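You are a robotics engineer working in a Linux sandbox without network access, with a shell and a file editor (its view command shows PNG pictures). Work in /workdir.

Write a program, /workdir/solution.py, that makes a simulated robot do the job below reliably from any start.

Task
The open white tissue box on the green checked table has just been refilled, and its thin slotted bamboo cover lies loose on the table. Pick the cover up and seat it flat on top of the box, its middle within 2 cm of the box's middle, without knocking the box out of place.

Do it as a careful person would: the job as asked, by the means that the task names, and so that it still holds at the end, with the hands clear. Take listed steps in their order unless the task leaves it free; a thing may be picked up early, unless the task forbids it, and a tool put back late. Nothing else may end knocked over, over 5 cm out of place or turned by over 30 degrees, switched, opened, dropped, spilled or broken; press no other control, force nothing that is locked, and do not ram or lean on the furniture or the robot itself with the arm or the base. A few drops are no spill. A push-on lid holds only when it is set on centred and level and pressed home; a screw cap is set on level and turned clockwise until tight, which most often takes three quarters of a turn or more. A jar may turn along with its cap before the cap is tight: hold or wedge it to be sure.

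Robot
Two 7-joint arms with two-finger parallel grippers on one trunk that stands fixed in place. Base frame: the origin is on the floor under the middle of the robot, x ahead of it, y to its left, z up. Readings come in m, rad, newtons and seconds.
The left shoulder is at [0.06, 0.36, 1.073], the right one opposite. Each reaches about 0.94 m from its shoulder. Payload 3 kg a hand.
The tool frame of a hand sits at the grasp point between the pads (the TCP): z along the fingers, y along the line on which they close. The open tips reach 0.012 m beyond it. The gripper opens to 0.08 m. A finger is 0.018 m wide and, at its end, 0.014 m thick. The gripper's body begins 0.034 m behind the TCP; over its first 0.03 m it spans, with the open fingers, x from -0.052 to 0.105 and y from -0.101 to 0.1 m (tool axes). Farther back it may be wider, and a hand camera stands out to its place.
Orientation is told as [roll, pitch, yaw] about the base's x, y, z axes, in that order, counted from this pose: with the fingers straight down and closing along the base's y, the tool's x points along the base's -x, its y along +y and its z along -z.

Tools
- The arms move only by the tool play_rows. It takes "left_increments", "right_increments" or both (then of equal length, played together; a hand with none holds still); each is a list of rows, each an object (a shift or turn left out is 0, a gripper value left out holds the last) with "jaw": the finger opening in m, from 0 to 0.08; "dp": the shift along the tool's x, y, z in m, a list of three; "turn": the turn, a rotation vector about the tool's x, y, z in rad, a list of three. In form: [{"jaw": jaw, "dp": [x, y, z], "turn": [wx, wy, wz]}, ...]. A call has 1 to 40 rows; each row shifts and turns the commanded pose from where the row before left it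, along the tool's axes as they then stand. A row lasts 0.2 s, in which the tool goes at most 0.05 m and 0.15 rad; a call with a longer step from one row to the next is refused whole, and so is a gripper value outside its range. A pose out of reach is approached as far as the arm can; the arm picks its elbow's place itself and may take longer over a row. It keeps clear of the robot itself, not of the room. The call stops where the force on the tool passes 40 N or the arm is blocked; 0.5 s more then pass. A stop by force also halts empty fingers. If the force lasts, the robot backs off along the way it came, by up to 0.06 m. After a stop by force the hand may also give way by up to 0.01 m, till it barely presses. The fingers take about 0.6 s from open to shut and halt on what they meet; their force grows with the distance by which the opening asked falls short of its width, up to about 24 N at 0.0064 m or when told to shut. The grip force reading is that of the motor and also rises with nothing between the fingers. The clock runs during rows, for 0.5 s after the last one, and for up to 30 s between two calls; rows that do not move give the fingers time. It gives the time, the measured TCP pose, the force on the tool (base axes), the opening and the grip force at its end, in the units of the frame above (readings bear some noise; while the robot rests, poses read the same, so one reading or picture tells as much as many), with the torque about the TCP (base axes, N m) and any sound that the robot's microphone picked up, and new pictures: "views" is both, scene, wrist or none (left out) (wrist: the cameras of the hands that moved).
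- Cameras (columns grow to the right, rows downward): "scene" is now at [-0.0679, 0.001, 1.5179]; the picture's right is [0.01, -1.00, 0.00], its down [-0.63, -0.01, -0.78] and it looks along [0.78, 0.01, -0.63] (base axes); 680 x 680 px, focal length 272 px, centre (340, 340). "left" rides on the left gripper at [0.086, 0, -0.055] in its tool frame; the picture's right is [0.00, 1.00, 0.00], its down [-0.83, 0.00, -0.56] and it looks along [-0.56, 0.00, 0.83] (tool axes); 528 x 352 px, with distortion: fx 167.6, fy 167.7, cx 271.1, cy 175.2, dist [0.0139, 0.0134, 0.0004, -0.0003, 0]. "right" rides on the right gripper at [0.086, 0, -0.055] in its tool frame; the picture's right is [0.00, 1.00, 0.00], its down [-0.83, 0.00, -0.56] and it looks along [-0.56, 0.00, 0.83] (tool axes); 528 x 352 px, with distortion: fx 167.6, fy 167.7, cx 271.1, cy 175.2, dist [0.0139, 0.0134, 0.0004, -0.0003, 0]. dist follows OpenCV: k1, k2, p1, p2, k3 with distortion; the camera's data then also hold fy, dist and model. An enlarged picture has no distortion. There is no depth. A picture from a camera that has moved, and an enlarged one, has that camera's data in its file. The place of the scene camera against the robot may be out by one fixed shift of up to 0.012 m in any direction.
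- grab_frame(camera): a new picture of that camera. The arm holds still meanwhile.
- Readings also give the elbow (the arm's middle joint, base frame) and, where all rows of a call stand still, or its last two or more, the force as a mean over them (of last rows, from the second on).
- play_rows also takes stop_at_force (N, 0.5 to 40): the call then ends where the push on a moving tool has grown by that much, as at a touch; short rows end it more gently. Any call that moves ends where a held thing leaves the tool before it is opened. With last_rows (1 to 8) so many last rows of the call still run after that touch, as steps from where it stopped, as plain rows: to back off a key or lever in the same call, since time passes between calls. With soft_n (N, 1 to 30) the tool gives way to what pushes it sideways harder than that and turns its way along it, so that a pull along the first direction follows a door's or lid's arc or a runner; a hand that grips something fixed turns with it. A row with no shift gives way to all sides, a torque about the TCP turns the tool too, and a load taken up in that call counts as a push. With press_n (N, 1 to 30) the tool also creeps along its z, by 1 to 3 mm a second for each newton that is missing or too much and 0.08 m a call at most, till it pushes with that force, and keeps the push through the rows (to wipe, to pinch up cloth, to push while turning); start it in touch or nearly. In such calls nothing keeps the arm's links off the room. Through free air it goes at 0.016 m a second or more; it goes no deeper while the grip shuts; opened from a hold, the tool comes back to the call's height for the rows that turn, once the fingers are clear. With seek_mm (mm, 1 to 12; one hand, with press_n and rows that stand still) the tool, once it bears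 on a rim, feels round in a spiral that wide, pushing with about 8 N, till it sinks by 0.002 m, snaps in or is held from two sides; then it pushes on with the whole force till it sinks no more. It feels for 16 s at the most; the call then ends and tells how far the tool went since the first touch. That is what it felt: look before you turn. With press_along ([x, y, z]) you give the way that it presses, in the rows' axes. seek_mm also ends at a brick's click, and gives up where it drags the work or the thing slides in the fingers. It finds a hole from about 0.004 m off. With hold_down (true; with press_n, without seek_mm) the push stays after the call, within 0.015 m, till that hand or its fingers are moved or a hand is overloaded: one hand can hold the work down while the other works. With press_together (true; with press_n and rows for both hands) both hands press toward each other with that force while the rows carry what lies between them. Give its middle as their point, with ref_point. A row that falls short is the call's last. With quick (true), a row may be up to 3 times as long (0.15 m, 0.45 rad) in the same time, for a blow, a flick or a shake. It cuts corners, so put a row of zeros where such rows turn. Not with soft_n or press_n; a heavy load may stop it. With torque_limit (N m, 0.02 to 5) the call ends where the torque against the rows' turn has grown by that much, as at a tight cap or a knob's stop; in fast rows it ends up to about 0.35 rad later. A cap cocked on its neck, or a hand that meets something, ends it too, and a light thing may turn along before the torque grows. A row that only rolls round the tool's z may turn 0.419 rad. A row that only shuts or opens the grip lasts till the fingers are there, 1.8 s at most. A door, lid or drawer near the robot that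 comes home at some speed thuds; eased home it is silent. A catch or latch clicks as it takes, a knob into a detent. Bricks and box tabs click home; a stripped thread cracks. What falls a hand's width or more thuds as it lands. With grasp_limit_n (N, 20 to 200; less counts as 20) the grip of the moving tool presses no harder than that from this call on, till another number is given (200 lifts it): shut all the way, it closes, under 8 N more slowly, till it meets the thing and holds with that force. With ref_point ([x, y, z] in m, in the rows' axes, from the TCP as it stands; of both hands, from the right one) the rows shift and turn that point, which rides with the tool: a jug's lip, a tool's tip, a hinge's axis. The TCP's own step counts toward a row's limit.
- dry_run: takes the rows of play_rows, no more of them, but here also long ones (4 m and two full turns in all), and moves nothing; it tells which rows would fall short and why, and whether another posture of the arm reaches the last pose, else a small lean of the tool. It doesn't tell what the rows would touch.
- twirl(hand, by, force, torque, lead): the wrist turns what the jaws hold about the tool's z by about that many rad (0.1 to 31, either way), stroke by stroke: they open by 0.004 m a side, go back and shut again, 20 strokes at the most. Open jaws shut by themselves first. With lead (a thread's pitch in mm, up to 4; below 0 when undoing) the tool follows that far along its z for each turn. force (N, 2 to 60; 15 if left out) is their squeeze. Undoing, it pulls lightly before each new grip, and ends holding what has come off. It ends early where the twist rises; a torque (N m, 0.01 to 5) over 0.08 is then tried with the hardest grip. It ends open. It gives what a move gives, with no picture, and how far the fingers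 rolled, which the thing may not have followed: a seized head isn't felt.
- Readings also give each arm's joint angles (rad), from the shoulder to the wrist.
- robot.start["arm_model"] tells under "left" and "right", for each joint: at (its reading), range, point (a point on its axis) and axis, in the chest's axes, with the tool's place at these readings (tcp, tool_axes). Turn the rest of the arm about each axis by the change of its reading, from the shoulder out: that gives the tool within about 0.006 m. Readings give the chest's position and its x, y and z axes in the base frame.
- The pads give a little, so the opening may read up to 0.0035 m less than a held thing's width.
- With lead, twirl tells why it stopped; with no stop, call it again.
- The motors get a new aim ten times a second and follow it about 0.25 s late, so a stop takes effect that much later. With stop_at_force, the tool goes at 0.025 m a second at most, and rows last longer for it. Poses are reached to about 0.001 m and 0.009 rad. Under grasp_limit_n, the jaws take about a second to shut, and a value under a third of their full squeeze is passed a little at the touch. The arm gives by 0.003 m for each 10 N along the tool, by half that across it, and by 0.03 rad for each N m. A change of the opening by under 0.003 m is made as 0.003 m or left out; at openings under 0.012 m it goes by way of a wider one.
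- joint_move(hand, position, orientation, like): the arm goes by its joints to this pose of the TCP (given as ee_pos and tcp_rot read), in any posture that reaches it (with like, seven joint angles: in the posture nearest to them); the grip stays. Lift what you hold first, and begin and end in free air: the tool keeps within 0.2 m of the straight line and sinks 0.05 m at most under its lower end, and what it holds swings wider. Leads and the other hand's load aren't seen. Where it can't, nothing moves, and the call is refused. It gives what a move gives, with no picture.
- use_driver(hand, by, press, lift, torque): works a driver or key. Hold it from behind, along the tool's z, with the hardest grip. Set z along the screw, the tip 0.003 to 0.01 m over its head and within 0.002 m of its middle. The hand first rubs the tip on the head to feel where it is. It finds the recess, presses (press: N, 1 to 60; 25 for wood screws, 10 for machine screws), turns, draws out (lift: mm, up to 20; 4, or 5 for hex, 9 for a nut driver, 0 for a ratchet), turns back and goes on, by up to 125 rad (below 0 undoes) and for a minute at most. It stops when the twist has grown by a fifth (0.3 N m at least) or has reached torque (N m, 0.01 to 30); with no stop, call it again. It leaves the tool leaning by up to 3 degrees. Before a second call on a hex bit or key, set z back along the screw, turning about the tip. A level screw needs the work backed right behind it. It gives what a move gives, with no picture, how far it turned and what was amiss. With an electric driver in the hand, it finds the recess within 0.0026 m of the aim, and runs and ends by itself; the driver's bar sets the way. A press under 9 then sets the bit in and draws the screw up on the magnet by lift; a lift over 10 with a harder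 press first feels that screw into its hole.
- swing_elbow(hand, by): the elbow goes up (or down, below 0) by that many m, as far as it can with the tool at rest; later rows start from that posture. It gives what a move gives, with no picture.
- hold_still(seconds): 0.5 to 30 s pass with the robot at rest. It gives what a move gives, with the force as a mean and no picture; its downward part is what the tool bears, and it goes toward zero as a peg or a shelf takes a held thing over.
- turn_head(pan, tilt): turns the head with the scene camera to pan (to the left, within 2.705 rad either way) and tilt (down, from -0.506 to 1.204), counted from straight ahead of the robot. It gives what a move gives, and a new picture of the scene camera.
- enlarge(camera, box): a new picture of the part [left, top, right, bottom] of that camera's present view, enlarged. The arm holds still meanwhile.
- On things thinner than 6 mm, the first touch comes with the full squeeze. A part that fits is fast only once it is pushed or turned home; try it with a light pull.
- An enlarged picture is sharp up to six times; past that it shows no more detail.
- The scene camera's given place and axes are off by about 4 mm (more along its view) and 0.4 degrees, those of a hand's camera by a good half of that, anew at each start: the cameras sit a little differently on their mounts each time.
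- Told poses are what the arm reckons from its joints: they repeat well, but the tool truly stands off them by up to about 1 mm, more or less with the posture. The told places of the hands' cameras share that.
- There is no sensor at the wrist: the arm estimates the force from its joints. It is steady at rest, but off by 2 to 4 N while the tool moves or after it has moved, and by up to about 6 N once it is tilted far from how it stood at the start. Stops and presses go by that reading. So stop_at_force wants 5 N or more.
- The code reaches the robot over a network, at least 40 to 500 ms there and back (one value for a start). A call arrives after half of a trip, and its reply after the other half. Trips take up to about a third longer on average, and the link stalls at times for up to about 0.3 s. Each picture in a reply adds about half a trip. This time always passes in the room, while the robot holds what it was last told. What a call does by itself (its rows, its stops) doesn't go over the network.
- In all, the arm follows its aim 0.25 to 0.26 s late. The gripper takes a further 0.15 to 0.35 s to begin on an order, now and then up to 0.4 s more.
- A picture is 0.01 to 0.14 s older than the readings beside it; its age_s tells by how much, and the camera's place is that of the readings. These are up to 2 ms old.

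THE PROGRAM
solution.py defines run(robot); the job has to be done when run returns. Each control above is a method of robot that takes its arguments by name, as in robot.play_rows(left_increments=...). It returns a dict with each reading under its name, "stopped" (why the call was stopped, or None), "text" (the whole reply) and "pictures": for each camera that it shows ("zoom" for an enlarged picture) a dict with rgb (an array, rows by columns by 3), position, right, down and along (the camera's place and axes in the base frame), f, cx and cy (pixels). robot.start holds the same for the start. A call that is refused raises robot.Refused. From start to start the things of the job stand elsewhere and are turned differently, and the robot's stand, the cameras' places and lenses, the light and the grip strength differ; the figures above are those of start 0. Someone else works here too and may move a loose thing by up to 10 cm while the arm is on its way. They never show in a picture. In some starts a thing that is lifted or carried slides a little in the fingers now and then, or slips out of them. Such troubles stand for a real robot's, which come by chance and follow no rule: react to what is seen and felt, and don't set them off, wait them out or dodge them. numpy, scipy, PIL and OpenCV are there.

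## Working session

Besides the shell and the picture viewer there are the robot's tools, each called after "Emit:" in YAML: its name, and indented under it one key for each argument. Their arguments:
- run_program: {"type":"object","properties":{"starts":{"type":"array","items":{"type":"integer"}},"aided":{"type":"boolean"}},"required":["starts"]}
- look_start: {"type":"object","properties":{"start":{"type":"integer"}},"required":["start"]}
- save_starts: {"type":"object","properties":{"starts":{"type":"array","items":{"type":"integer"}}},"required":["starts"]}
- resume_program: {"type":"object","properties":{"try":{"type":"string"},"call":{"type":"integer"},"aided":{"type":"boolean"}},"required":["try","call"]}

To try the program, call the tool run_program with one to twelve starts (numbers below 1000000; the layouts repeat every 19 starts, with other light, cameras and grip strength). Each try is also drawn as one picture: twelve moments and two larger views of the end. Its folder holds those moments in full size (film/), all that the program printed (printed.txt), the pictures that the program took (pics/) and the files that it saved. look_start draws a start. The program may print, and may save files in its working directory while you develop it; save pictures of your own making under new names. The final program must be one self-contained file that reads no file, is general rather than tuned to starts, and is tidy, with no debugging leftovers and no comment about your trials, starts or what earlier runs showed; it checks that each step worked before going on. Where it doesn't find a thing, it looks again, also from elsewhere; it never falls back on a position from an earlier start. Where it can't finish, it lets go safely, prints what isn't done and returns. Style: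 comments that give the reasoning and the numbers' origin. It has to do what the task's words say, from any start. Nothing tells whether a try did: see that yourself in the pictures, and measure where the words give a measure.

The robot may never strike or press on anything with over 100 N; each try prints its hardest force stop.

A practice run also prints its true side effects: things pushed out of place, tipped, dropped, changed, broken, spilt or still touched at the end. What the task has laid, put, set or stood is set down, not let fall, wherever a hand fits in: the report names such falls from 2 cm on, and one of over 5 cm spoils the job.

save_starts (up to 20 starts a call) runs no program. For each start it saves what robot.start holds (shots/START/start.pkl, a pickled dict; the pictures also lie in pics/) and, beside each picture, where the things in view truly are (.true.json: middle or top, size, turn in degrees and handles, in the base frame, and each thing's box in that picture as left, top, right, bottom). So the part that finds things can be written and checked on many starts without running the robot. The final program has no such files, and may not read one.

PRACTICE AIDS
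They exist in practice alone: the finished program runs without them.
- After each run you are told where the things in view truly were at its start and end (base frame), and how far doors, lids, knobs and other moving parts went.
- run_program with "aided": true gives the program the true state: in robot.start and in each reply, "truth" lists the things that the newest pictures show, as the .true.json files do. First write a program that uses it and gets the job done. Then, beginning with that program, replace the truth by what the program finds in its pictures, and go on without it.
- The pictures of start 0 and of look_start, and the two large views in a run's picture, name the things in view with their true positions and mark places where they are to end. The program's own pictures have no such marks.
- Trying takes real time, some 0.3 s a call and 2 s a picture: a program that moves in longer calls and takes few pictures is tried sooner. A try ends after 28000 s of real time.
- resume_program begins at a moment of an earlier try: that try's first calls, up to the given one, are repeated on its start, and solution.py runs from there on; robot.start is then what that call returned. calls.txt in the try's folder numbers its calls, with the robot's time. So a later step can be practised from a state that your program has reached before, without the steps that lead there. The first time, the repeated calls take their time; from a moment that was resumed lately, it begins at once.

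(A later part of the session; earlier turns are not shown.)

```bash
cd /workdir && cat src/c_see.py
```

```text
# ------------------------------------------------------------------ pictures

def solid(thing, size, margin=0.0):
    """The cover or the box as a block: pose, low corner and high corner."""
    return thing, size * (-0.5, -0.5, 0) - margin, size * (0.5, 0.5, 1) + margin


def hand_blocks(arm):
    """Blocks that enclose the hand's body and its fingers."""
    half = arm.opening / 2
    blocks = [((-0.052, -0.105, -0.3), (0.033, 0.105, -0.04))]
    for side in (-1, 1):
        for thickness, back, front in ((0.017, -0.012, TIP + 0.002), (0.030, -0.04, -0.008)):
            inner, outer = sorted((side * (half - 0.002), side * (half + thickness)))
            blocks.append(((-0.012, inner, back), (0.012, outer, front)))
    return [(arm.pose, np.array(low), np.array(high)) for low, high in blocks]


class Camera:
    """A camera and how far it sits off its told place: a shift and a turn in its own axes."""

    def __init__(self, name):
        self.name, self.mount = name, np.zeros(6)


# What a hand's camera is off by on each axis: in all a good 2 mm, more along its view, and 0.2 degrees.
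MOUNT_SPREAD = np.array([0.0016, 0.0016, 0.0035, 0.0025, 0.0025, 0.0025])


class View:
    """A picture with its camera, and the colour measures that tell the things apart."""

    def __init__(self, picture, camera, hidden_by=()):
        self.camera = camera
        self.told_position = np.array(picture['position'], float)
        self.told_axes = np.array([picture['right'], picture['down'], picture['along']], float)
        self.focal = np.array([picture['f'], picture.get('fy') or picture['f']])
        # OpenCV counts from the first pixel's middle, the camera's data from its corner.
        self.centre = np.array([picture['cx'], picture['cy']]) - 0.5
        rgb = np.asarray(picture['rgb'], np.float32)
        self.size = np.array(rgb.shape[1::-1])
        self.blind = self.outline_of(hidden_by)
        if picture.get('dist') is not None:
            matrix = np.vstack([np.column_stack([np.diag(self.focal), self.centre]), (0, 0, 1)])
            lens = matrix, np.array(picture['dist'], float)
            rgb = cv2.undistort(rgb, *lens)
            self.blind |= ndimage.binary_dilation(cv2.undistort(np.ones_like(rgb[..., 0]), *lens) < 0.99)
        rgb = cv2.GaussianBlur(rgb, (0, 0), 0.7)
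        # In ratios of the colours the light's strength drops out. The 25 keeps
        # the grain of dark parts down.
        red, green, blue = cv2.split(np.log(rgb + 25))
        orange = red - 0.4 * green - 0.6 * blue
        # The less orange parts of a picture tell its cast. Weighed by its brightness
        # among its neighbours, colour no longer bleeds over an edge into the dark.
        orange -= np.percentile(orange, 30)
        orange *= np.exp(green) / cv2.GaussianBlur(np.exp(green), (0, 0), 4)
        self.measures = {'orange': orange,
                         'white': rgb[..., 2] / np.percentile(rgb[..., 2], 98),
                         'green': 2 * green - red - blue - 2 * np.abs(red - green),
                         'bright': green}

    @property
    def position(self):
        return self.told_position + self.camera.mount[:3] @ self.told_axes

    @property
    def axes(self):
        return Rotation.from_rotvec(self.camera.mount[3:]).as_matrix().T @ self.told_axes

    def project(self, points):
        """Pixels and depths of points; those behind the camera land outside the picture."""
        local = (points - self.position) @ self.axes.T
        depth = local[..., 2]
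        return self.centre + self.focal * local[..., :2] / np.maximum(depth, 1e-6)[..., None], depth

    def read(self, image, points, behind=()):
        """The image's values where these points appear; NaN where they can't be seen."""
        columns, rows = np.moveaxis(self.project(points)[0], -1, 0)
        image = np.where(self.blind, np.nan, image)
        values = ndimage.map_coordinates(image, [rows, columns], np.float32, order=1, cval=np.nan)
        for block in behind:
            values[self.meets(points - self.position, block) < 0.98] = np.nan
        return values

    def blurred(self, image, width, point):
        """The image blurred by what this width (m) measures in it at that point."""
        return cv2.GaussianBlur(image, (0, 0), width * self.focal[0] / np.linalg.norm(point - self.position))

    def meets(self, rays, block):
        """Where rays from the camera enter a block, in their own lengths; inf for a miss."""
        frame, low, high = block
        origin, rays = (self.position - frame[:3, 3]) @ frame[:3, :3], rays @ frame[:3, :3] + 1e-12
        first, second = (low - origin) / rays, (high - origin) / rays
        enter, leave = np.minimum(first, second).max(-1), np.maximum(first, second).min(-1)
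        return np.where((enter < leave) & (leave > 0), enter, np.inf)

    def outline_of(self, blocks):
        """The mask of the pixels that show these blocks, in squares of four."""
        pixels = np.stack(np.meshgrid(*(np.arange(0, size, 4) + 1.5 for size in self.size)), -1)
        rays = ((pixels - self.centre) / self.focal) @ self.axes[:2] + self.axes[2]
        mask = np.zeros(rays.shape[:2], bool)
        for block in blocks:
            mask |= np.isfinite(self.meets(rays, block))
        return np.kron(mask, np.ones((4, 4), bool))[:self.size[1], :self.size[0]]


# ------------------------------------------------------------------ fitting outlines

class Shape:
    """How the cover or the box looks: its outline, its faces and the colour measure that shows it.

    The contrast is about the least by which the measure drops at the outline,
    in a hazy picture. The radii are those of the upright, upper and lower edges.
    """

    def __init__(self, size, radii, measure, contrast, slot=None):
        self.size, self.slot, self.measure, self.contrast = size, slot, measure, contrast
        upright, top, bottom = radii
        x, y, z = np.eye(3)
        # An edge: its middle, direction and length, the normals of its two faces, and its radius.
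        self.edges = []
        for across, along, i in ((x, y, 0), (y, x, 1)):
            for side, (up, radius) in itertools.product((-1, 1), ((1, top), (-1, bottom))):
                level = (size[2] / 2 + up * (size[2] / 2 - radius)) * z
                self.edges.append((level + side * (size[i] / 2 - radius) * across, along,
                                   size[1 - i] - 2 * upright, side * across, up * z, radius))
                if slot is not None:
                    self.edges.append((level + side * (slot[i] / 2 + radius) * across, along,
                                       slot[1 - i] - 3 * upright, -side * across, up * z, radius))
        # Spots on the faces, in half sizes from the middle: the box's walls, the cover's flat sides.
        if slot is None:
            for a, b in grid((-1, 1), (-1, 1)):
                middle = size / 2 * (a, b, 1) - upright * np.array([a, b, 0])
                self.edges.append((middle, z, size[2] - top - bottom, a * x, b * y, upright))
            spots = np.vstack([grid((-1, 1), (-0.5, 0.5), (-0.5, 0.5)), grid((-0.6, 0.6), (-1, 1), (-0.5, 0.5))])
        else:
            spots = grid((-0.7, 0, 0.7), (-0.6, 0.6), (-1, 1))
        self.spots, self.normals = (spots + z) * size / 2, np.trunc(spots)

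    def faces(self, poses, view):
        """The spots at these poses, and which of them face the camera."""
        sight = (view.position - poses[..., None, :3, 3]) @ poses[..., :3, :3] - self.spots
        return placed(poses, self.spots), (sight * self.normals).sum(-1) > 0

    def outline(self, poses, view, spacing):
        """Edge points at these poses, the way out of the outline there, and which lie on it."""
        rows = [(middle + part * length * along, along, one, other, [radius] * 3)
                for middle, along, length, one, other, radius in self.edges
                for count in [int(length / spacing) + 1]
                for part in (np.arange(count) + 0.5) / count - 0.5]
        middle, along, one, other, radius = np.swapaxes(rows, 0, 1)
        turn = poses[..., :3, :3]
        sight = (view.position - poses[..., None, :3, 3]) @ turn - middle
        on_outline = (sight * one).sum(-1) * (sight * other).sum(-1) < 0
        out = unit(np.cross(along, sight))
        out *= np.sign((out * (one + other)).sum(-1, keepdims=True))
        points = middle + radius * out
        if self.slot is not None:
            # Seen at a flat angle, the slot shows its far wall and not what lies under it.
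            outer = (np.abs(middle[:, :2]) > self.slot / 2 + 0.01).any(-1)
            for level in (0.001, self.size[2] - 0.001):
                passing = points + 0.002 * out + sight * (level - points[..., 2:]) / sight[..., 2:]
                on_outline &= outer | (np.abs(passing[..., :2]) < self.slot / 2).all(-1)
        return placed(poses, points), out @ turn.swapaxes(-1, -2), on_outline


COVER_RIM = np.vstack([grid((-1, 1), (-1, -0.5, 0, 0.5, 1), (1,)),
                       grid(np.linspace(-0.75, 0.75, 7), (-1, 1), (1,))]) * COVER / 2
COVER_SHAPE = Shape(COVER, (0.002, 0.002, 0.002), 'orange', 0.3, SLOT)
BOX_SHAPE = Shape(BOX, (0.012, 0.002, 0.005), 'white', 0.35)


class Freedom:
    """How a fit may move a thing: shifts along and turns about the axes of a pivot fixed to it."""

    def __init__(self, shares, pivot=np.eye(4)):
        # A turn of 0.1 rad moves the outline about as far as a shift of 0.01 m.
        self.scale, self.pivot = np.array(shares) * np.repeat((1, 10), 3), pivot

    def move(self, poses, steps):
        steps = steps * self.scale
        change = np.tile(np.eye(4), steps.shape[:-1] + (1, 1))
        turns = Rotation.from_rotvec(steps[..., 3:].reshape(-1, 3)).as_matrix()
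        change[..., :3, :3], change[..., :3, 3] = turns.reshape(steps.shape[:-1] + (3, 3)), steps[..., :3]
        return poses @ self.pivot @ change @ np.linalg.inv(self.pivot)

    def rates(self, thing, points, ways):
        """How far each of a step's six numbers moves the thing's points along these ways."""
        pivot = thing @ self.pivot
        turning = np.cross(points - pivot[:3, 3], ways)
        return np.hstack([ways @ pivot[:3, :3], turning @ pivot[:3, :3]]) * self.scale


LEVEL = Freedom((1, 1, 0, 0, 0, 1))
LOOSE = Freedom((1, 1, 1, 1, 1, 1))


def rate(shape, poses, views, slack, behind, with_outline=True):
    """How well each pose explains the pictures: the colour of its faces and the contrast across its outline.

    That is read this far (m) inside and outside of the outline, which forgives
    as much error. What can't be seen speaks neither for a pose nor against it.
    """
    def mean(values, counted):
        scores = np.zeros(counted.shape)
        scores[counted] = np.nan_to_num(np.tanh(values / shape.contrast))
        return scores.sum(1) / np.maximum(counted.sum(1), 1)

    total = np.zeros(len(poses))
    for view in views:
        image = view.blurred(view.measures[shape.measure], 0.4 * slack, np.median(poses[:, :3, 3], 0))
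        for part in np.array_split(np.arange(len(poses)), len(poses) // 2000 + 1):
            spots, facing = shape.faces(poses[part], view)
            total[part] += mean(view.read(image, spots[facing], behind) - shape.contrast, facing)
            if with_outline:
                points, out, shown = shape.outline(poses[part], view, 3 * slack + 0.005)
                inside, outside = (view.read(image, (points + way * out)[shown], behind) for way in (-slack, slack))
                total[part] += mean(inside - outside, shown)
    return total


def search(shape, guesses, views, freedom, behind=(), coarsest=0.012):
    """The best pose near any of the guesses: the fittest are varied by ever smaller steps."""
    chance = np.random.default_rng(0)
    poses = guesses.reshape(-1, 4, 4)
    poses = poses[np.argsort(-rate(shape, poses, views, coarsest, behind, with_outline=False))[:5000]]
    for slack in np.geomspace(coarsest, 0.0025, 9):
        kept = poses[np.argsort(-rate(shape, poses, views, slack, behind))[:int(5000 * slack)]]
        steps = chance.normal(0, slack / 2, (25, len(kept), 6))
        steps[0] = 0
        poses = freedom.move(kept, steps).reshape(-1, 4, 4)
    return kept[0]


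def find_edges(shape, thing, view, window, behind):
    """For each visible point of the outline, the strongest edge within the window (m) of it.

    Returns the points, the ways out of the outline, the gaps to the edges,
    their strengths (0 to 1) and the size of a pixel there.
    """
    points, out, shown = shape.outline(thing, view, 0.003)
    points, out = points[shown], out[shown]
    pixel = np.maximum(view.project(points)[1], 0.01) / view.focal[0]
    # The drop is read over three pixels or a millimetre, whichever is more.
    step = np.maximum(pixel, 0.0003)[:, None]
    parts = np.linspace(-1, 1, 33)
    ways = np.maximum(window, 2.5 * step) * parts
    image = view.measures[shape.measure]
    inside, outside = (view.read(image, points[:, None] + way[..., None] * out[:, None], behind)
                       for way in (ways - 1.5 * step, ways + 1.5 * step))
    drop = (inside - outside) / shape.contrast
    seen = np.isfinite(drop[:, np.abs(parts) < 0.3]).all(1)
    drop = np.nan_to_num(drop)
    best = np.argmax(drop * (1 - 0.4 * parts ** 2), axis=1)[:, None]
    peak, way = np.take_along_axis(drop, best, 1), np.take_along_axis(ways, best, 1)
    crest = np.maximum(drop - 0.7 * peak, 0) * (np.abs(ways - way) < 2 * step)
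    gap = (crest * ways).sum(1) / (crest.sum(1) + 1e-9)
    strength = np.clip(2 * peak[:, 0] - 0.4, 0, 1)
    return [values[seen] for values in (points, out, gap, strength, pixel)]


def refine(shape, thing, views, freedom, behind=(), learn=False):
    """Fit the outline to the edges near it, leaving out what is behind the given blocks.

    Returns the pose and its support: the share of the visible outline that
    lies on an edge. With learn, the mount of the views' camera is fitted too:
    a thing of known size on a known level tells how far off the camera is.
    """
    camera = views[0].camera
    # The unknowns are counted in their usual sizes, 0.01 m for the thing's steps.
    usual = np.concatenate([np.full(6, 0.01), learn * MOUNT_SPREAD])
    change = np.concatenate([np.zeros(6), camera.mount / MOUNT_SPREAD])
    for window in np.geomspace(0.006, 0.002, 8):
        found = []
        for view in views:
            points, out, *rest = find_edges(shape, thing, view, window, behind)
            rates = [freedom.rates(thing, points, out),
                     -out @ view.axes.T, np.cross(out, points - view.position) @ view.axes.T]
            found.append([np.hstack(rates) * usual] + rest)
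        rates, gaps, strength, pixel = map(np.concatenate, zip(*found))
        if strength.sum() < 20:
            return thing, 0.0
        # Neighbouring points err alike, so about 30 of them count as one reading.
        weights = strength / (0.0003 + pixel / 2) ** 2 / 30
        step = np.zeros(12)
        for _ in range(5):
            trusted = rates.T * weights / (1 + ((gaps - rates @ step) / (0.3 * window)) ** 2)
            step = np.linalg.solve(trusted @ rates + np.eye(12), trusted @ gaps - change)
        change += step
        thing = freedom.move(thing, (step * usual)[:6])
        camera.mount = camera.mount + (step * usual)[6:]
    # A sliver proves nothing: at least 90 points, 0.27 m of outline, are asked for.
    return thing, np.sum((strength > 0.3) & (np.abs(gaps) < 0.001 + pixel)) / max(len(gaps), 90)


def track(shape, guess, views, freedom, behind=()):
    """The pose near a good guess, and its support. A farther one must be clearly better."""
    near = refine(shape, guess, views, freedom, behind)
    far = refine(shape, search(shape, guess, views, freedom, behind, 0.008), views, freedom, behind)
    return far if far[1] > near[1] + 0.02 else near


def workspace(heights):
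    """Places all over the space that the arms reach, 15 mm apart."""
    return grid(np.arange(0.3, 1.15, 0.015), np.arange(-0.6, 0.7, 0.015), heights)


def anywhere():
    """Level poses all over the table, 15 degrees apart."""
    places = workspace([TABLE_Z])
    return np.array([shifted(np.tile(pose(yaw=yaw), (len(places), 1, 1)), places)
                     for yaw in np.radians(np.arange(0, 180, 15))])


def around(thing, reach, turns=range(0, 180, 15)):
    """Level poses within reach (m) of this one, 10 mm apart, turned by these degrees."""
    shifts = np.arange(-reach, reach + 0.005, 0.01)
    return LEVEL.move(thing, grid(shifts, shifts, (0,), (0,), (0,), np.radians(turns)) / (1, 1, 1, 1, 1, 10))


def aslant(views, box):
    """Poses of any slope above the table, where all the views show the most bamboo."""
    places = workspace(TABLE_Z + np.arange(0.01, 0.15, 0.015))
    colour = sum(np.nan_to_num(view.read(view.blurred(view.measures['orange'], 0.025, box[:3, 3]), places))
                 for view in views)
    chance = np.random.default_rng(0)
    poses = np.tile(np.eye(4), (100000, 1, 1))
    poses[:, :3, :3] = Rotation.from_quat(chance.normal(size=(len(poses), 4))).as_matrix()
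    poses[:, :3, 3] = chance.choice(places[np.argsort(-colour)[:200]], len(poses))
    return poses[placed(poses, COVER_RIM)[..., 2].min(1) > TABLE_Z - 0.01]


def find(shape, guesses, views, freedom=LEVEL, behind=()):
    return refine(shape, search(shape, guesses, views, freedom, behind), views, freedom, behind)


def best(*fits):
    return max(fits, key=lambda fit: fit[1])


def find_cover(views, box):
    """The cover's pose and its support: flat on the table, flat on the rim, or else aslant."""
    behind = [solid(box, BOX, -0.003)]
    level = best(find(COVER_SHAPE, anywhere(), views, LEVEL, behind),
                 find(COVER_SHAPE, around(raised(box, BOX[2]), 0.1), views))
    if level[1] > 0.93 or len(views) < 2:       # one view doesn't tell a slope
        return level
    cover, support = best(track(COVER_SHAPE, level[0], views, LOOSE, behind),
                          find(COVER_SHAPE, aslant(views, box), views, LOOSE, behind))
    if cover[2, 2] < 0:
        cover = cover @ pose((0, 0, COVER[2]), roll=np.pi)
    # With more freedom any fit is a little better, so the slope has to show clearly.
    return (cover, support) if support > level[1] + 0.07 and slope(cover) > np.radians(2.5) else level


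def find_things(views, guess=None):
    """The box and the cover, each with its support. Either may hide a part of the other."""
    if guess is None:
        guess = search(BOX_SHAPE, anywhere(), views, LEVEL)
    cover, cover_support = find_cover(views, guess)
    behind = [solid(cover, COVER, 0.004)]
    box_fit = best(track(BOX_SHAPE, guess, views, LEVEL, behind),
                   find(BOX_SHAPE, around(guess, 0.07), views, LEVEL, behind))
    return box_fit, (cover, cover_support)


class Clutter:
    """Whatever else stands on the table: the space in which no camera sees the cloth behind it."""

    CELL = 0.01
    HEIGHT = 0.19       # the tallest thing on the table is a handbag

    def __init__(self, views, box, cover):
        self.corner = (box + cover)[:3, 3] / 2 * (1, 1, 0) + (-0.6, -0.6, TABLE_Z + self.CELL / 2)
        shape = (120, 120, round(self.HEIGHT / self.CELL))
        cells = self.corner + self.CELL * np.moveaxis(np.indices(shape), 0, -1)
        near = np.minimum(block_distance(cells, box, BOX), block_distance(cells, cover, COVER))
        known = [solid(box, BOX, 0.012), solid(cover, COVER, 0.012)]
        free = near < 0.02
        for view in views:
            entry = np.min([view.meets(cells - view.position, block) for block in known], axis=0)
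            # Most of what lies beside the two things is cloth, which tells its looks in this light.
            beside = cells[..., 0, :][np.isinf(entry[..., 0]) & (near[..., 0] < 0.15)]
            cloth = np.ones(shape, bool)
            for measure, leeway in (('green', 0.22), ('bright', 0.8)):
                image = view.blurred(view.measures[measure], 0.006, cover[:3, 3])
                cloth &= view.read(image, cells) > np.nanpercentile(view.read(image, beside), 65) - leeway
            free |= np.where(np.isinf(entry), cloth, entry > 1)
        # Things stand on the table, so they lie within the cloth's outline and are
        # filled from the ground up. Narrow remains are shadows and gleams.
        patches, _ = ndimage.label(ndimage.binary_opening(free[..., 0], np.ones((3, 3))))
        table = patches == np.argmax(np.bincount(patches[patches > 0]))
        table = cv2.fillConvexPoly(np.uint8(table), cv2.convexHull(cv2.findNonZero(np.uint8(table))), 1)
        footprints = ndimage.binary_opening((table > 0) & ~free[..., 0], np.ones((4, 4)))
        filled = np.logical_and.accumulate(~free, axis=2) & footprints[..., None]
        self.field = ndimage.distance_transform_edt(~np.pad(filled, ((0, 0), (0, 0), (0, 10)))) * self.CELL
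        self.table = table[..., None]

    def lookup(self, values, points):
        index = np.moveaxis((points - self.corner) / self.CELL, -1, 0)
        return ndimage.map_coordinates(values, index, order=1, mode='nearest')

    def distance(self, points):
        return self.lookup(self.field, points)

    def over_table(self, points):
        return self.lookup(self.table, points) > 0
```

```bash
cd /workdir && cat src/d_plan.py
```

```text
# ------------------------------------------------------------------ planning

HALF_TURNS = (pose(), pose(yaw=np.pi))      # the cover and the box look the same both ways round
HOVER = 0.03            # the cover is brought this high over the rim before it is lowered
DRAG = 0.08            # most of the 0.1 m by which the cover may have been moved
LEAST_ROOM = 0.008      # between the arm and anything else
LEAST_SPARE = 0.010     # of the arm's length: a fully stretched arm is not exact
# Where the cover may be set down in the box's frame, nearest first. At the
# last of these its middle is still over 25 mm inside the rim.
SHORTFALLS = np.array(sorted(
    [(x, 0, 0) for x in np.arange(-14, 15) * 0.005] + [(0, y, 0) for y in np.arange(-7, 8) * 0.005 if y],
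    key=np.linalg.norm))


def on_rim(cover):
    return abs(cover[2, 3] - RIM_Z) < 0.006 and slope(cover) < np.radians(3)


def fingertips_at(point, yaw, lean, edge=FINGER_WIDTH / 2):
    """The tool's pose with an edge of its fingertips at this point; by default the lower one."""
    tool = pose(yaw=yaw, pitch=-lean) @ FINGERS_DOWN
    return shifted(tool, point - tool[:3, :3] @ (edge, 0, TIP))


def grip_pose(x, y, yaw, lean):
    """The tool's pose in the cover's frame, the fingertips' lowest edge level with its underside."""
    tool = pose(yaw=yaw, pitch=-lean) @ FINGERS_DOWN
    return shifted(tool, (x, y, FINGER_WIDTH / 2 * abs(np.sin(lean))) - TIP * tool[:3, 2])


def grip_choices():
    """All grips and what each costs.

    An upright hand at the middle of a rail holds best. A grip on a short end
    is farther from the cover's weight and has less play in the slot, but lets
    the hand lean the other way. The hand can lean farther with its camera on
    top (below 0). 0.03 m off the middle, a finger is still 7 mm from the slot's end.
    """
    grips, costs = [], []
    for side, lean in grid((-1, 1), np.radians(np.arange(-30, 21, 5))):
        lean_cost = (lean / np.radians(20)) ** 2
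        for along in np.arange(-3, 4) * 0.01:
            grips.append(grip_pose(along, side * RAIL_MIDDLE, 0, lean))
            costs.append(lean_cost + (along / 0.03) ** 2)
        grips.append(grip_pose(side * END_MIDDLE, COVER[2] / 2 * np.tan(lean), np.pi / 2, lean))
        costs.append(lean_cost + 2.5)
    return np.array(grips), np.array(costs)


GRIPS, GRIP_COSTS = grip_choices()


class Planner:
    """Chooses grips and strokes that the arm reaches with room to spare."""

    def __init__(self, arm, box, clutter):
        self.arm, self.box, self.clutter = arm, box, clutter

    def clearance(self, points):
        return np.minimum(block_distance(points, self.box, BOX), self.clutter.distance(points))

    def room(self, poses):
        """For many tool poses, the arm's least distance from the things; -1 where out of reach."""
        joints, reached = self.arm.solve(poses)
        centres, radii = self.arm.links(joints)
        points = np.concatenate([centres, placed(poses, HAND_POINTS)], 1)
        radii = np.concatenate([radii, np.zeros(len(HAND_POINTS))])
        room = (self.clearance(points) - radii).min(1)
        # The table's height is known better than the outline of things on it.
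        over_table = (points[..., 2] - radii).min(1) - TABLE_Z
        room = np.where(over_table > LEAST_ROOM, room, over_table)
        return np.where(reached & (self.arm.spare_reach(poses) > LEAST_SPARE), room, -1)

    def set_downs(self, grips):
        """For each grip, the best pose of the cover on the rim, the hand's turn being free.

        Returns these poses and their costs, for the cover turned either way.
        """
        results = []
        for half_turn in HALF_TURNS:
            seats = raised(self.box, BOX[2]) @ shifted(np.tile(half_turn, (len(SHORTFALLS), 1, 1)), SHORTFALLS)
            tools = seats @ grips[:, None]
            spare = np.minimum(self.arm.spare_reach(tools), self.arm.spare_reach(raised(tools, HOVER)))
            nearest = np.argmax(spare > LEAST_SPARE, axis=1)
            spare = spare[np.arange(len(grips)), nearest]
            short = np.linalg.norm(SHORTFALLS[nearest], axis=1)
            cost = 4 * (short > 0.006) + short / 0.01 + np.maximum(0, 1 - spare / 0.03) ** 2
            usable = (spare > LEAST_SPARE) & (self.room(seats[nearest] @ grips) > LEAST_ROOM / 2)
            results.append((seats[nearest], np.where(usable, cost, np.inf)))
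        return results

    def all_set_downs(self):
        return self.set_downs(GRIPS)

    def transfer(self, cover, tried=()):
        """The cheapest way to take the cover to the box: cost, cover's pose, grip and seat.

        Hand poses near those already tried cost more, so that no failure repeats itself.
        """
        plan = (np.inf, None, None, None)
        for half_turn in HALF_TURNS:
            picks = cover @ half_turn @ GRIPS
            room = self.room(picks)
            fingers = placed(picks, FINGER_POINTS)
            room[fingers[..., 2].min(1) < TABLE_Z - 0.002] = -1
            if not on_rim(cover):
                room = np.minimum(room, 2 * block_distance(fingers, self.box, BOX).min(1))
            pick_cost = np.where(room > LEAST_ROOM, 8 * np.maximum(0, 1 - room / 0.04) ** 2, np.inf)
            pick_cost += GRIP_COSTS + 0.1 * np.abs(self.arm.swivel(self.arm.pose, picks))
            for earlier in tried:
                pick_cost += 2 * (np.abs(picks - earlier)[:, :3] < (0.3, 0.3, 0.3, 0.02)).all((1, 2))
            for seats, seat_cost in self.all_set_downs:
                cost = pick_cost + seat_cost + 0.3 * np.abs(self.arm.swivel(picks, seats @ GRIPS))
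                index = np.argmin(cost)
                if cost[index] < plan[0]:
                    plan = (cost[index], cover @ half_turn, GRIPS[index], seats[index])
        return plan

    def seat(self, grip):
        """The best pose on the rim for a cover that is already held so, or None."""
        options = [(cost[0] + 0.3 * abs(self.arm.swivel(self.arm.pose, seats[0] @ grip)), seats[0])
                   for seats, cost in self.set_downs(grip[None])]
        cost, seat = min(options, key=lambda option: option[0])
        return seat if np.isfinite(cost) else None

    def stroke(self, cover):
        """Start and end of a fingertip push that slides the cover home along one of the box's axes."""
        offset = (cover - self.box)[:3, 3] @ self.box[:3, :3]
        axis = np.argmax(np.abs(offset[:2]))
        forward = -np.sign(offset[axis]) * self.box[:3, axis]
        yaw = np.arctan2(forward[1], forward[0])
        # The fingertips' front edge meets the cover 3.5 mm over the rim and
        # stops 1 mm short of the box's wall.
        goal = raised(self.box, BOX[2] + 0.0035)[:3, 3] - (BOX[axis] / 2 + 0.001) * forward
        goal += offset[1 - axis] * self.box[:3, 1 - axis]
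        for lean in np.radians(np.arange(10, 51, 5)):
            end = fingertips_at(goal, yaw, lean, -FINGER_WIDTH / 2)
            start = shifted(end, -(abs(offset[axis]) + 0.012) * forward)
            if self.arm.spare_reach(end) > 0.015 and self.room(np.array([start, end])).min() > LEAST_ROOM:
                return start, end
        return None

    def drag(self, cover):
        """How to draw the cover, under the shut fingertips, to an easier place: cost, start and end."""
        spots = placed(cover, grid(np.arange(-2, 3) * 0.04, (-0.042, 0.042), (COVER[2],)))
        starts = np.array([fingertips_at(spot, self.arm.bearing(spot), lean)
                           for spot in spots for lean in np.radians((0, 10, 20))])
        start_room = self.room(starts)
        outline = placed(cover, COVER_RIM)
        least = min(self.clearance(outline).min(), 0.02) - 0.002
        plan = (np.inf, None, None)
        for angle in np.radians(np.arange(0, 360, 30)):
            way = DRAG * np.array([np.cos(angle), np.sin(angle), 0])
            swept = np.vstack([outline + part * way for part in (0.3, 0.6, 1)])
            if self.clearance(swept).min() < least or not self.clutter.over_table(swept).all():
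                continue
            room = np.minimum(start_room, self.room(shifted(starts, way)))
            if room.max() < LEAST_ROOM:
                continue
            # Held near its front, the cover trails behind instead of swinging round.
            ahead = (starts - cover)[:, :3, 3] @ unit(way)
            start = starts[np.argmax(np.where(room < LEAST_ROOM, -1, ahead + np.minimum(room, 0.04)))]
            # If one drag is not enough anywhere, the nearest place is the best.
            cost = min(self.transfer(shifted(cover, way))[0], 30)
            cost += 20 * np.linalg.norm(cover[:3, 3] + way - self.arm.shoulder)
            if cost < plan[0]:
                plan = (cost, start, shifted(start, way))
        return plan
```

```bash
cd /workdir && cat src/e_job.py
```

```text
# ------------------------------------------------------------------ the job

ATTEMPTS = 20
TRAVEL_Z = TABLE_Z + 0.26       # an empty hand passes over everything on the table
LOW_CARRY_Z = RIM_Z + 0.045     # even a sagging cover clears the rim
HIGH_CARRY_Z = TABLE_Z + 0.205  # over the handbag
SEATED = (0.008, np.radians(4))     # well inside the 2 cm asked, yet more than the cameras err
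SURE = 0.7      # true fits have a support over 0.8, false ones under 0.5


def lifted(tool, cover, height):
    """The tool's pose moved away from the cover's face."""
    return shifted(tool, height * cover[:3, 2])


class Job:
    def __init__(self, robot):
        self.robot = robot
        self.arms = [Arm(robot, 'left'), Arm(robot, 'right')]
        self.cameras = {name: Camera(name) for name in ('scene', 'left', 'right')}
        self.cover = self.box = self.box_in_scene = self.clutter = None
        self.grip = None        # the tool's pose in the cover's frame, while the cover is held
        self.tried = []         # the hand's poses at all picks so far
        self.touches = 0        # gentle set-downs and pushes since the cover last fell

    # Moving about

    def rise(self):
        """Lift the hand out from among the things."""
        arm = self.arm
        if arm.pose[2, 3] < TRAVEL_Z - 0.02:
            arm.move(arm.within_reach(raised(arm.pose, 0.03)),
                     arm.within_reach(raised(arm.pose, TRAVEL_Z - arm.pose[2, 3])))

    def use(self, arm):
        if arm is not self.arm:
            self.rise()
            self.arm.park()
            self.arm = arm

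    def come_down_to(self, goal):
        """Travel high, then straight down to the goal."""
        self.rise()
        self.arm.move(self.arm.within_reach(raised(goal, max(0.02, TRAVEL_Z - goal[2, 3]))), goal)

    # Looking

    def look(self, camera=None, hidden_by=()):
        """A new picture, from the working hand unless another camera is named."""
        camera = camera or self.arm.side
        picture = self.robot.grab_frame(camera=camera)['pictures'][camera]
        hands = [block for arm in self.arms for block in hand_blocks(arm)]
        return View(picture, self.cameras[camera], hands + list(hidden_by))

    def survey(self):
        """Find the box, the cover and what else stands near them.

        The scene camera tells where to look, the hand's camera measures. While
        the fits are poor, it looks again from other sides.
        """
        self.rise()
        for arm in self.arms:
            arm.park()
        scene = self.look('scene')
        rough = find_things([scene], self.box_in_scene)
        middle = np.array([0.75, 0.15, TABLE_Z])        # of the table in front of the robot
        views = []
        for aside in (0.0, 0.7, -0.7):
            for (thing, support), height, turn in zip(rough, (0.30, 0.36), (aside, aside - 0.5)):
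                target = raised(thing, 0.03)[:3, 3] if support > 0.3 else middle
                self.arm.follow([self.arm.view_pose(target, height, turn)], 0.04)
                views.append(self.look())
            guess = rough[0][0] if rough[0][1] > SURE else None
            fits = find_things(views, guess if self.box is None else self.box)
            (box, box_support), (cover, cover_support) = fits
            if min(box_support, cover_support) > SURE:
                break
            rough = [best(*pair) for pair in zip(rough, fits)]
        else:
            self.box = self.box_in_scene = None
            raise Setback(f'the {"box" if box_support < SURE else "cover"} was not found')
        behind = [solid(cover, COVER, 0.004)]
        self.box, _ = refine(BOX_SHAPE, box, views, LEVEL, behind, learn=True)
        self.box_in_scene, _ = find(BOX_SHAPE, around(box, 0.03, [0]), [scene], LEVEL, behind)
        self.cover = cover
        self.clutter = Clutter([scene] + views, self.box, self.cover)

    def seated(self):
        """Set down by the hand, flat and in the middle. If corrections don't help, less will do."""
        leeway = 1 if self.touches < 4 else 2
        near = np.all(np.array(misfit(self.cover, self.box)) < leeway * np.array(SEATED))
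        return self.touches > 0 and on_rim(self.cover) and near

    def check_cover(self):
        """Measure the cover afresh from close by; someone may have moved it."""
        view = self.look()
        level = slope(self.cover) < 0.001
        behind = [] if on_rim(self.cover) else [solid(self.box, BOX)]
        cover, support = track(COVER_SHAPE, self.cover, [view], LEVEL if level else LOOSE, behind)
        if support < SURE or distance(cover, self.cover) > 0.015:
            raise Setback('the cover is no longer where it was')
        self.cover = refine(COVER_SHAPE, cover, [view], LEVEL, behind, learn=True)[0] if level else cover

    def check_grip(self):
        """Make sure that the cover is still held, and measure how it has slid in the fingers."""
        if not self.holds():
            raise Setback('the cover slipped out of the fingers')
        # Between the pads it can slide and swing, but hardly move towards either of them.
        freedom = Freedom((1, 0.3, 0.7, 0.2, 0.7, 0.15), self.grip)
        cover, support = track(COVER_SHAPE, self.held(), [self.look()], freedom)
        if support > SURE:
            self.grip = np.linalg.inv(cover) @ self.arm.pose

    def check_box(self):
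        """Follow the box if someone has moved it. The scene camera sees its walls under the hand."""
        view = self.look('scene', [solid(self.held(), COVER, 0.012)])
        seen, support = refine(BOX_SHAPE, self.box_in_scene, [view], LEVEL)
        if support < SURE:
            seen, support = find(BOX_SHAPE, around(self.box_in_scene, 0.11, range(-30, 31, 15)), [view])
        if support < SURE or np.all(np.less(misfit(seen, self.box_in_scene), (0.004, 0.05))):
            return False
        turn = pose(yaw=heading(seen) - heading(self.box_in_scene))
        self.box = shifted(self.box @ turn, (seen - self.box_in_scene)[:3, 3])
        self.box_in_scene = seen
        return True

    # Handling the cover

    def holds(self):
        """The pads give, so a held rail reads up to 3.5 mm under its width."""
        return self.grip is not None and abs(self.arm.opening - RAIL) < 0.005

    def held(self):
        return self.arm.pose @ np.linalg.inv(self.grip)

    def pick(self, grip):
        arm = self.arm
        self.tried.append(self.cover @ grip)
        arm.set_jaws(RAIL_OPENING)
        self.come_down_to(arm.within_reach(lifted(self.cover @ grip, self.cover, 0.10)))
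        self.check_cover()
        # On the table the fingers feel for it. Elsewhere they stay just above the
        # cover's underside, so as not to grip what it lies on.
        on_table = self.cover[2, 3] < TABLE_Z + 0.001
        # A finger that lands on the cover stops 8 mm early; then the hand tries a little to either side.
        for aside in (0, 0.004, -0.004):
            arm.move(lifted(self.cover @ grip, self.cover, 0.03), step=0.02)
            self.check_cover()
            goal = self.cover @ grip @ pose((0, aside, 0))
            arm.move(lifted(goal, self.cover, 0.016), step=0.02)
            arm.feel(lifted(goal, self.cover, -0.003 if on_table else 0.0015), 6)
            if (arm.pose - goal)[:3, 3] @ self.cover[:3, 2] < 0.004:
                break
        else:
            raise Setback('the finger did not get into the slot')
        self.check_cover()
        if on_table:
            arm.move(raised(arm.pose, 0.001))       # so that the fingertips don't scrape
        arm.set_jaws(0)
        self.grip = np.linalg.inv(self.cover) @ arm.pose
        if not self.holds():
            raise Setback('the fingers did not close on the cover')
        arm.move(lifted(arm.pose, self.cover, 0.02), step=0.01)

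    def with_cover_at(self, height):
        """The hand's pose straight above, with the held cover at least this high."""
        return self.arm.within_reach(raised(self.arm.pose, max(0, height - self.held()[2, 3])))

    def carry_to(self, seat):
        """Bring the held cover over its seat. The lower it goes, the less harm a slip does."""
        arm = self.arm
        top = self.with_cover_at(LOW_CARRY_Z)
        way = arm.path(top, raised(seat @ self.grip, HOVER), 0.04) @ np.linalg.inv(self.grip)
        if self.clutter.distance(placed(way, COVER_RIM)).min() < 0.015:
            top = self.with_cover_at(HIGH_CARRY_Z)
        arm.move(top, step=0.025)
        self.check_grip()
        arm.move(arm.within_reach(raised(seat @ self.grip, HOVER), LEAST_SPARE), step=0.025)
        self.check_grip()

    def put_back(self):
        """Set the held cover down where it came from."""
        arm = self.arm
        place = self.cover @ self.grip
        if misfit(self.held(), self.cover)[0] > 0.01:
            over = arm.within_reach(raised(place, HIGH_CARRY_Z - self.cover[2, 3]))
            arm.move(self.with_cover_at(HIGH_CARRY_Z), over, step=0.025)
        self.set_down(self.cover)

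    def set_down(self, place):
        """Lower the hovering cover until it bears on this place, and let go."""
        arm = self.arm
        arm.move(raised(place @ self.grip, 0.016), step=0.02)
        for force in (5, 8):        # the force reading is rough, so an early stop is tried again
            arm.feel(raised(place @ self.grip, -0.01), force)
            if not self.holds():
                raise Setback('the cover slipped out of the fingers')
            if self.held()[2, 3] - place[2, 3] < 0.007:
                return self.release()
        raise Setback('something is in the way of the cover')

    def release(self):
        self.touches += 1
        self.grip = None
        self.arm.set_jaws(RAIL_OPENING - 0.002)
        self.arm.move(self.arm.within_reach(raised(self.arm.pose, HOVER)), step=0.01)

    def place(self, seat):
        for _ in range(3):
            self.carry_to(seat)
            moved = self.check_box()
            seat = Planner(self.arm, self.box, self.clutter).seat(self.grip)
            if seat is None:
                raise Setback('the box is out of reach with this grip')
            if not moved:
                return self.set_down(seat)
        raise Setback('the box does not stay in one place')

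    def slide(self, start, end):
        """Push the cover along the rim with both fingertips, which also squares it."""
        arm = self.arm
        arm.set_jaws(0.06)
        self.come_down_to(raised(start, 0.03))
        arm.move(start, step=0.01)
        arm.feel(end, 8)
        self.touches += 1
        arm.move(shifted(arm.pose, 0.015 * unit((start - end)[:3, 3])), step=0.01)

    def drag(self, start, end):
        """The fingertips hold on the bamboo better than it holds on the cloth."""
        arm = self.arm
        arm.set_jaws(0)
        self.come_down_to(raised(start, 0.04))
        self.check_cover()
        arm.move(raised(start, 0.008), step=0.02)
        arm.feel(raised(start, -0.006), 6)
        arm.wipe(shifted(arm.pose, (end - start)[:3, 3]), 7)

    def recover(self):
        """After a setback, get the cover out of the hand safely."""
        arm = self.arm
        if self.grip is None:
            return
        arm.note(self.robot.hold_still(seconds=0.5))        # emptied fingers take that long to shut
        if self.holds():
            try:
                self.put_back()
            except (Setback, self.robot.Refused):
                if self.holds():
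                    arm.feel(raised(arm.pose, TABLE_Z - self.held()[2, 3] - 0.005), 8)
                    self.release()
        if self.grip is not None:
            # It fell. Even if it lies right, it is to be lifted and set down properly.
            self.grip, self.touches = None, 0

    def advance(self):
        """One step nearer to the goal: a push along the rim, a lift, or else a drag."""
        planners = [Planner(arm, self.box, self.clutter) for arm in self.arms]
        if self.touches and on_rim(self.cover) and misfit(self.cover, self.box)[1] < np.radians(10):
            for planner in planners:
                stroke = planner.stroke(self.cover)
                if stroke:
                    self.use(planner.arm)
                    return self.slide(*stroke)
        plans = [(*planner.transfer(self.cover, self.tried), planner.arm) for planner in planners]
        cost, cover, grip, seat, arm = min(plans, key=lambda plan: plan[0])
        if np.isfinite(cost):
            self.cover = cover
            self.use(arm)
            self.pick(grip)
            return self.place(seat)
        plans = [(*planner.drag(self.cover), planner.arm) for planner in planners]
        cost, start, end, arm = min(plans, key=lambda plan: plan[0])
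        if on_rim(self.cover) or not np.isfinite(cost):
            raise Setback('the cover lies where no hand can take it')
        self.use(arm)
        self.drag(start, end)

    def run(self):
        for attempt in range(ATTEMPTS + 1):
            try:
                self.recover()
                self.survey()
                if self.seated():
                    off = misfit(self.cover, self.box)[0]
                    print(f'Done: the cover lies flat on the box, {off * 1000:.0f} mm off its middle.')
                    return
                if attempt < ATTEMPTS:
                    self.advance()
            except (Setback, self.robot.Refused) as trouble:
                print(f'Setback: {trouble}.')
        print('Not done: the cover is not seated on the box.')


def run(robot):
    Job(robot).run()
```

```bash
cd /workdir && awk 'length > 105 {print FILENAME": "FNR": "length}' src/[a-e]_*.py; cat src/z_drop.py src/z_spy.py src/z_resume.py src/z_exp.py; ls; ls tries 2>/dev/null | tail -30; python3 -m pyflakes --version; python3 -m flake8 --version; python3 -m pycodestyle --version
```

```text
src/c_see.py: 87: 109
src/c_see.py: 135: 113
src/c_see.py: 184: 106
src/c_see.py: 199: 109
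src/c_see.py: 217: 116
src/c_see.py: 318: 109
src/c_see.py: 324: 107
src/c_see.py: 387: 106
src/c_see.py: 396: 107
src/d_plan.py: 81: 111
src/d_plan.py: 140: 106


# development only: let the cover fall on purpose near the box, then look at it from three sides
_carry=Job.carry_over
def _drop(self,place):
    arm=self.arm; rng=np.random.default_rng(int(abs(self.robot.start['pictures']['scene']['rgb'][:50].astype(int).sum())))
    over=raised(place@self.grip,HOVER)
    arm.move(arm.within_reach(raised(arm.pose,max(0,CARRY_Z-self.held()[2,3]))),step=0.025)
    path=arm.path(arm.pose,arm.within_reach(raised(over,CARRY_Z-HOVER-place[2,3])),0.004)
    d=np.array([misfit(p@np.linalg.inv(self.grip),self.box)[0] for p in path]); want=rng.uniform(0.04,0.16)
    arm.move(path[int(np.argmin(abs(d-want)))],step=0.025)
    log('DROP at',want,_d(self.held()),'in box frame',(self.held()-self.box)[:3,3]@self.box[:3,:3],np.degrees(misfit(self.held(),self.box)[1]))
    arm.set_jaws(0.056); self.grip=None
    Job.carry_over=_carry
    if ONLY_LOOK:
        self.rise(); arm.park(); self.look('scene')
        mid=self.box[:3,3]+(0,0,0.03); c=raised(path[int(np.argmin(abs(d-want)))],0)[:3,3]*(1,1,0)+(0,0,0.78)
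        for aside in (0,0.7,-0.7):
            for t,h,a in((mid,.3,aside),(c,.36,aside-.5)):
                arm.move(arm.view_pose(t,h,a)); self.look()
        raise SystemExit
    raise Setback('dropped on purpose')
Job.carry_over=_drop
ONLY_LOOK=True
_run=run
def run(robot):
    try: _run(robot)
    except SystemExit: pass


import pickle,inspect,time
np.set_printoptions(precision=3,suppress=True,linewidth=200)
_log=open('log.txt','w'); _print=print
def log(*a): _print(*a,file=_log,flush=True)
def print(*a): log('>>>',*a); _print(*a)
def _d(T): return f"[{T[0,3]:.4f} {T[1,3]:.4f} {T[2,3]:.4f}] yaw {np.degrees(heading(T)):.1f} tilt {np.degrees(slope(T)):.1f}"
class Spy:
    def __init__(s,r): s._r=r; s.start=r.start; s.Refused=r.Refused; s.last=r.start; s.n=0; s.calls=0
    def __getattr__(s,n):
        f=getattr(s._r,n)
        def g(**k):
            r=f(**k); s.calls+=1
            if 'left_ee_pos' in r: s.last=r
            if r['stopped']: log('   stop:',r['stopped'][:150])
            if n=='grab_frame':
                s.n+=1; p=dict(r['pictures'][k['camera']]); p['camera']=k['camera']; who=inspect.stack()[2].function
                pickle.dump(dict(pic=p,truth=r.get('truth',[]),who=who,kind=k['camera'],read={k:v for k,v in s.last.items() if k not in('pictures','text','truth')}),open(f'v{s.n:02d}.pkl','wb'))
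                log(f"  v{s.n:02d} call {s.calls} t={s.last['time_s']}",who,k['camera'],[(o['name'][-5:],o['centre'],o['yaw'],o['tilt']) for o in r.get('truth',[]) if 'tissue' in o['name']])
            return r
        return g
def _wrap(name,fmt,owner=None):
    f=getattr(owner,name) if owner else globals()[name]
    def g(*a,**k):
        r=f(*a,**k); log('    ',name,fmt(r,*a)); return r
    if owner: setattr(owner,name,g)
    else: globals()[name]=g
_wrap('find_things',lambda r,*a:f"box {_d(r[0][0])} {r[0][1]:.2f} cover {_d(r[1][0])} {r[1][1]:.2f}")
_wrap('track',lambda r,*a:f"{_d(r[0])} {r[1]:.2f}")
_wrap('check_box',lambda r,s:f"{r} {_d(s.box)}",Job)
_wrap('feel',lambda r,s,goal,f:f"{f} N, ended {((s.pose-goal)[:3,3]*1000).round(1)} from goal",Arm)
_wrap('set_jaws',lambda r,s,o:f"{o:.4f} -> {s.opening}",Arm)
def _plan(r,s,*a):
    if r[1] is None: return s.arm.side+' none'
    g=r[2]; return f"{s.arm.side} cost {r[0]:.1f} tip {(g[:3,3]+TIP*g[:3,2])[:2]} lean {np.degrees(np.arcsin(-g[2,0])):.0f} off {((r[3]-s.box)[:3,3]@s.box[:3,:3])[:2]}"
_wrap('transfer',_plan,Planner)
_wrap('stroke',lambda r,s,c:s.arm.side+(' none' if r is None else ' '+_d(r[1])),Planner)
_wrap('drag',lambda r,s,c:s.arm.side+(' none' if r[1] is None else f' cost {r[0]:.1f} '+_d(r[1])+' -> '+_d(r[2])),Planner)
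_wrap('with_cover_at',lambda r,s,h:f'{h:.3f}',Job)
def run(robot): Job(Spy(robot)).run()


# development only: a resumed try has no arm model of its own moment


import pickle
np.set_printoptions(precision=4,suppress=True,linewidth=200)
def run(robot):
    arm=Arm(robot,'left')
    print(arm.joints)
    p=arm.pose
    r=arm.note(robot.swing_elbow(hand='left',by=0.2)); print(arm.joints,arm.pose, r['stopped'])
    print(arm.follow([p],0.04)); print(arm.joints,arm.pose)
    print(arm.follow([shifted(p,(0.1,0,0))],0.04)); print(arm.joints,arm.pose)
build.sh
my
pics
runs
shots
solution.py
src
start0
python3.13: No module named pyflakes
python3.13: No module named flake8
python3.13: No module named pycodestyle
```

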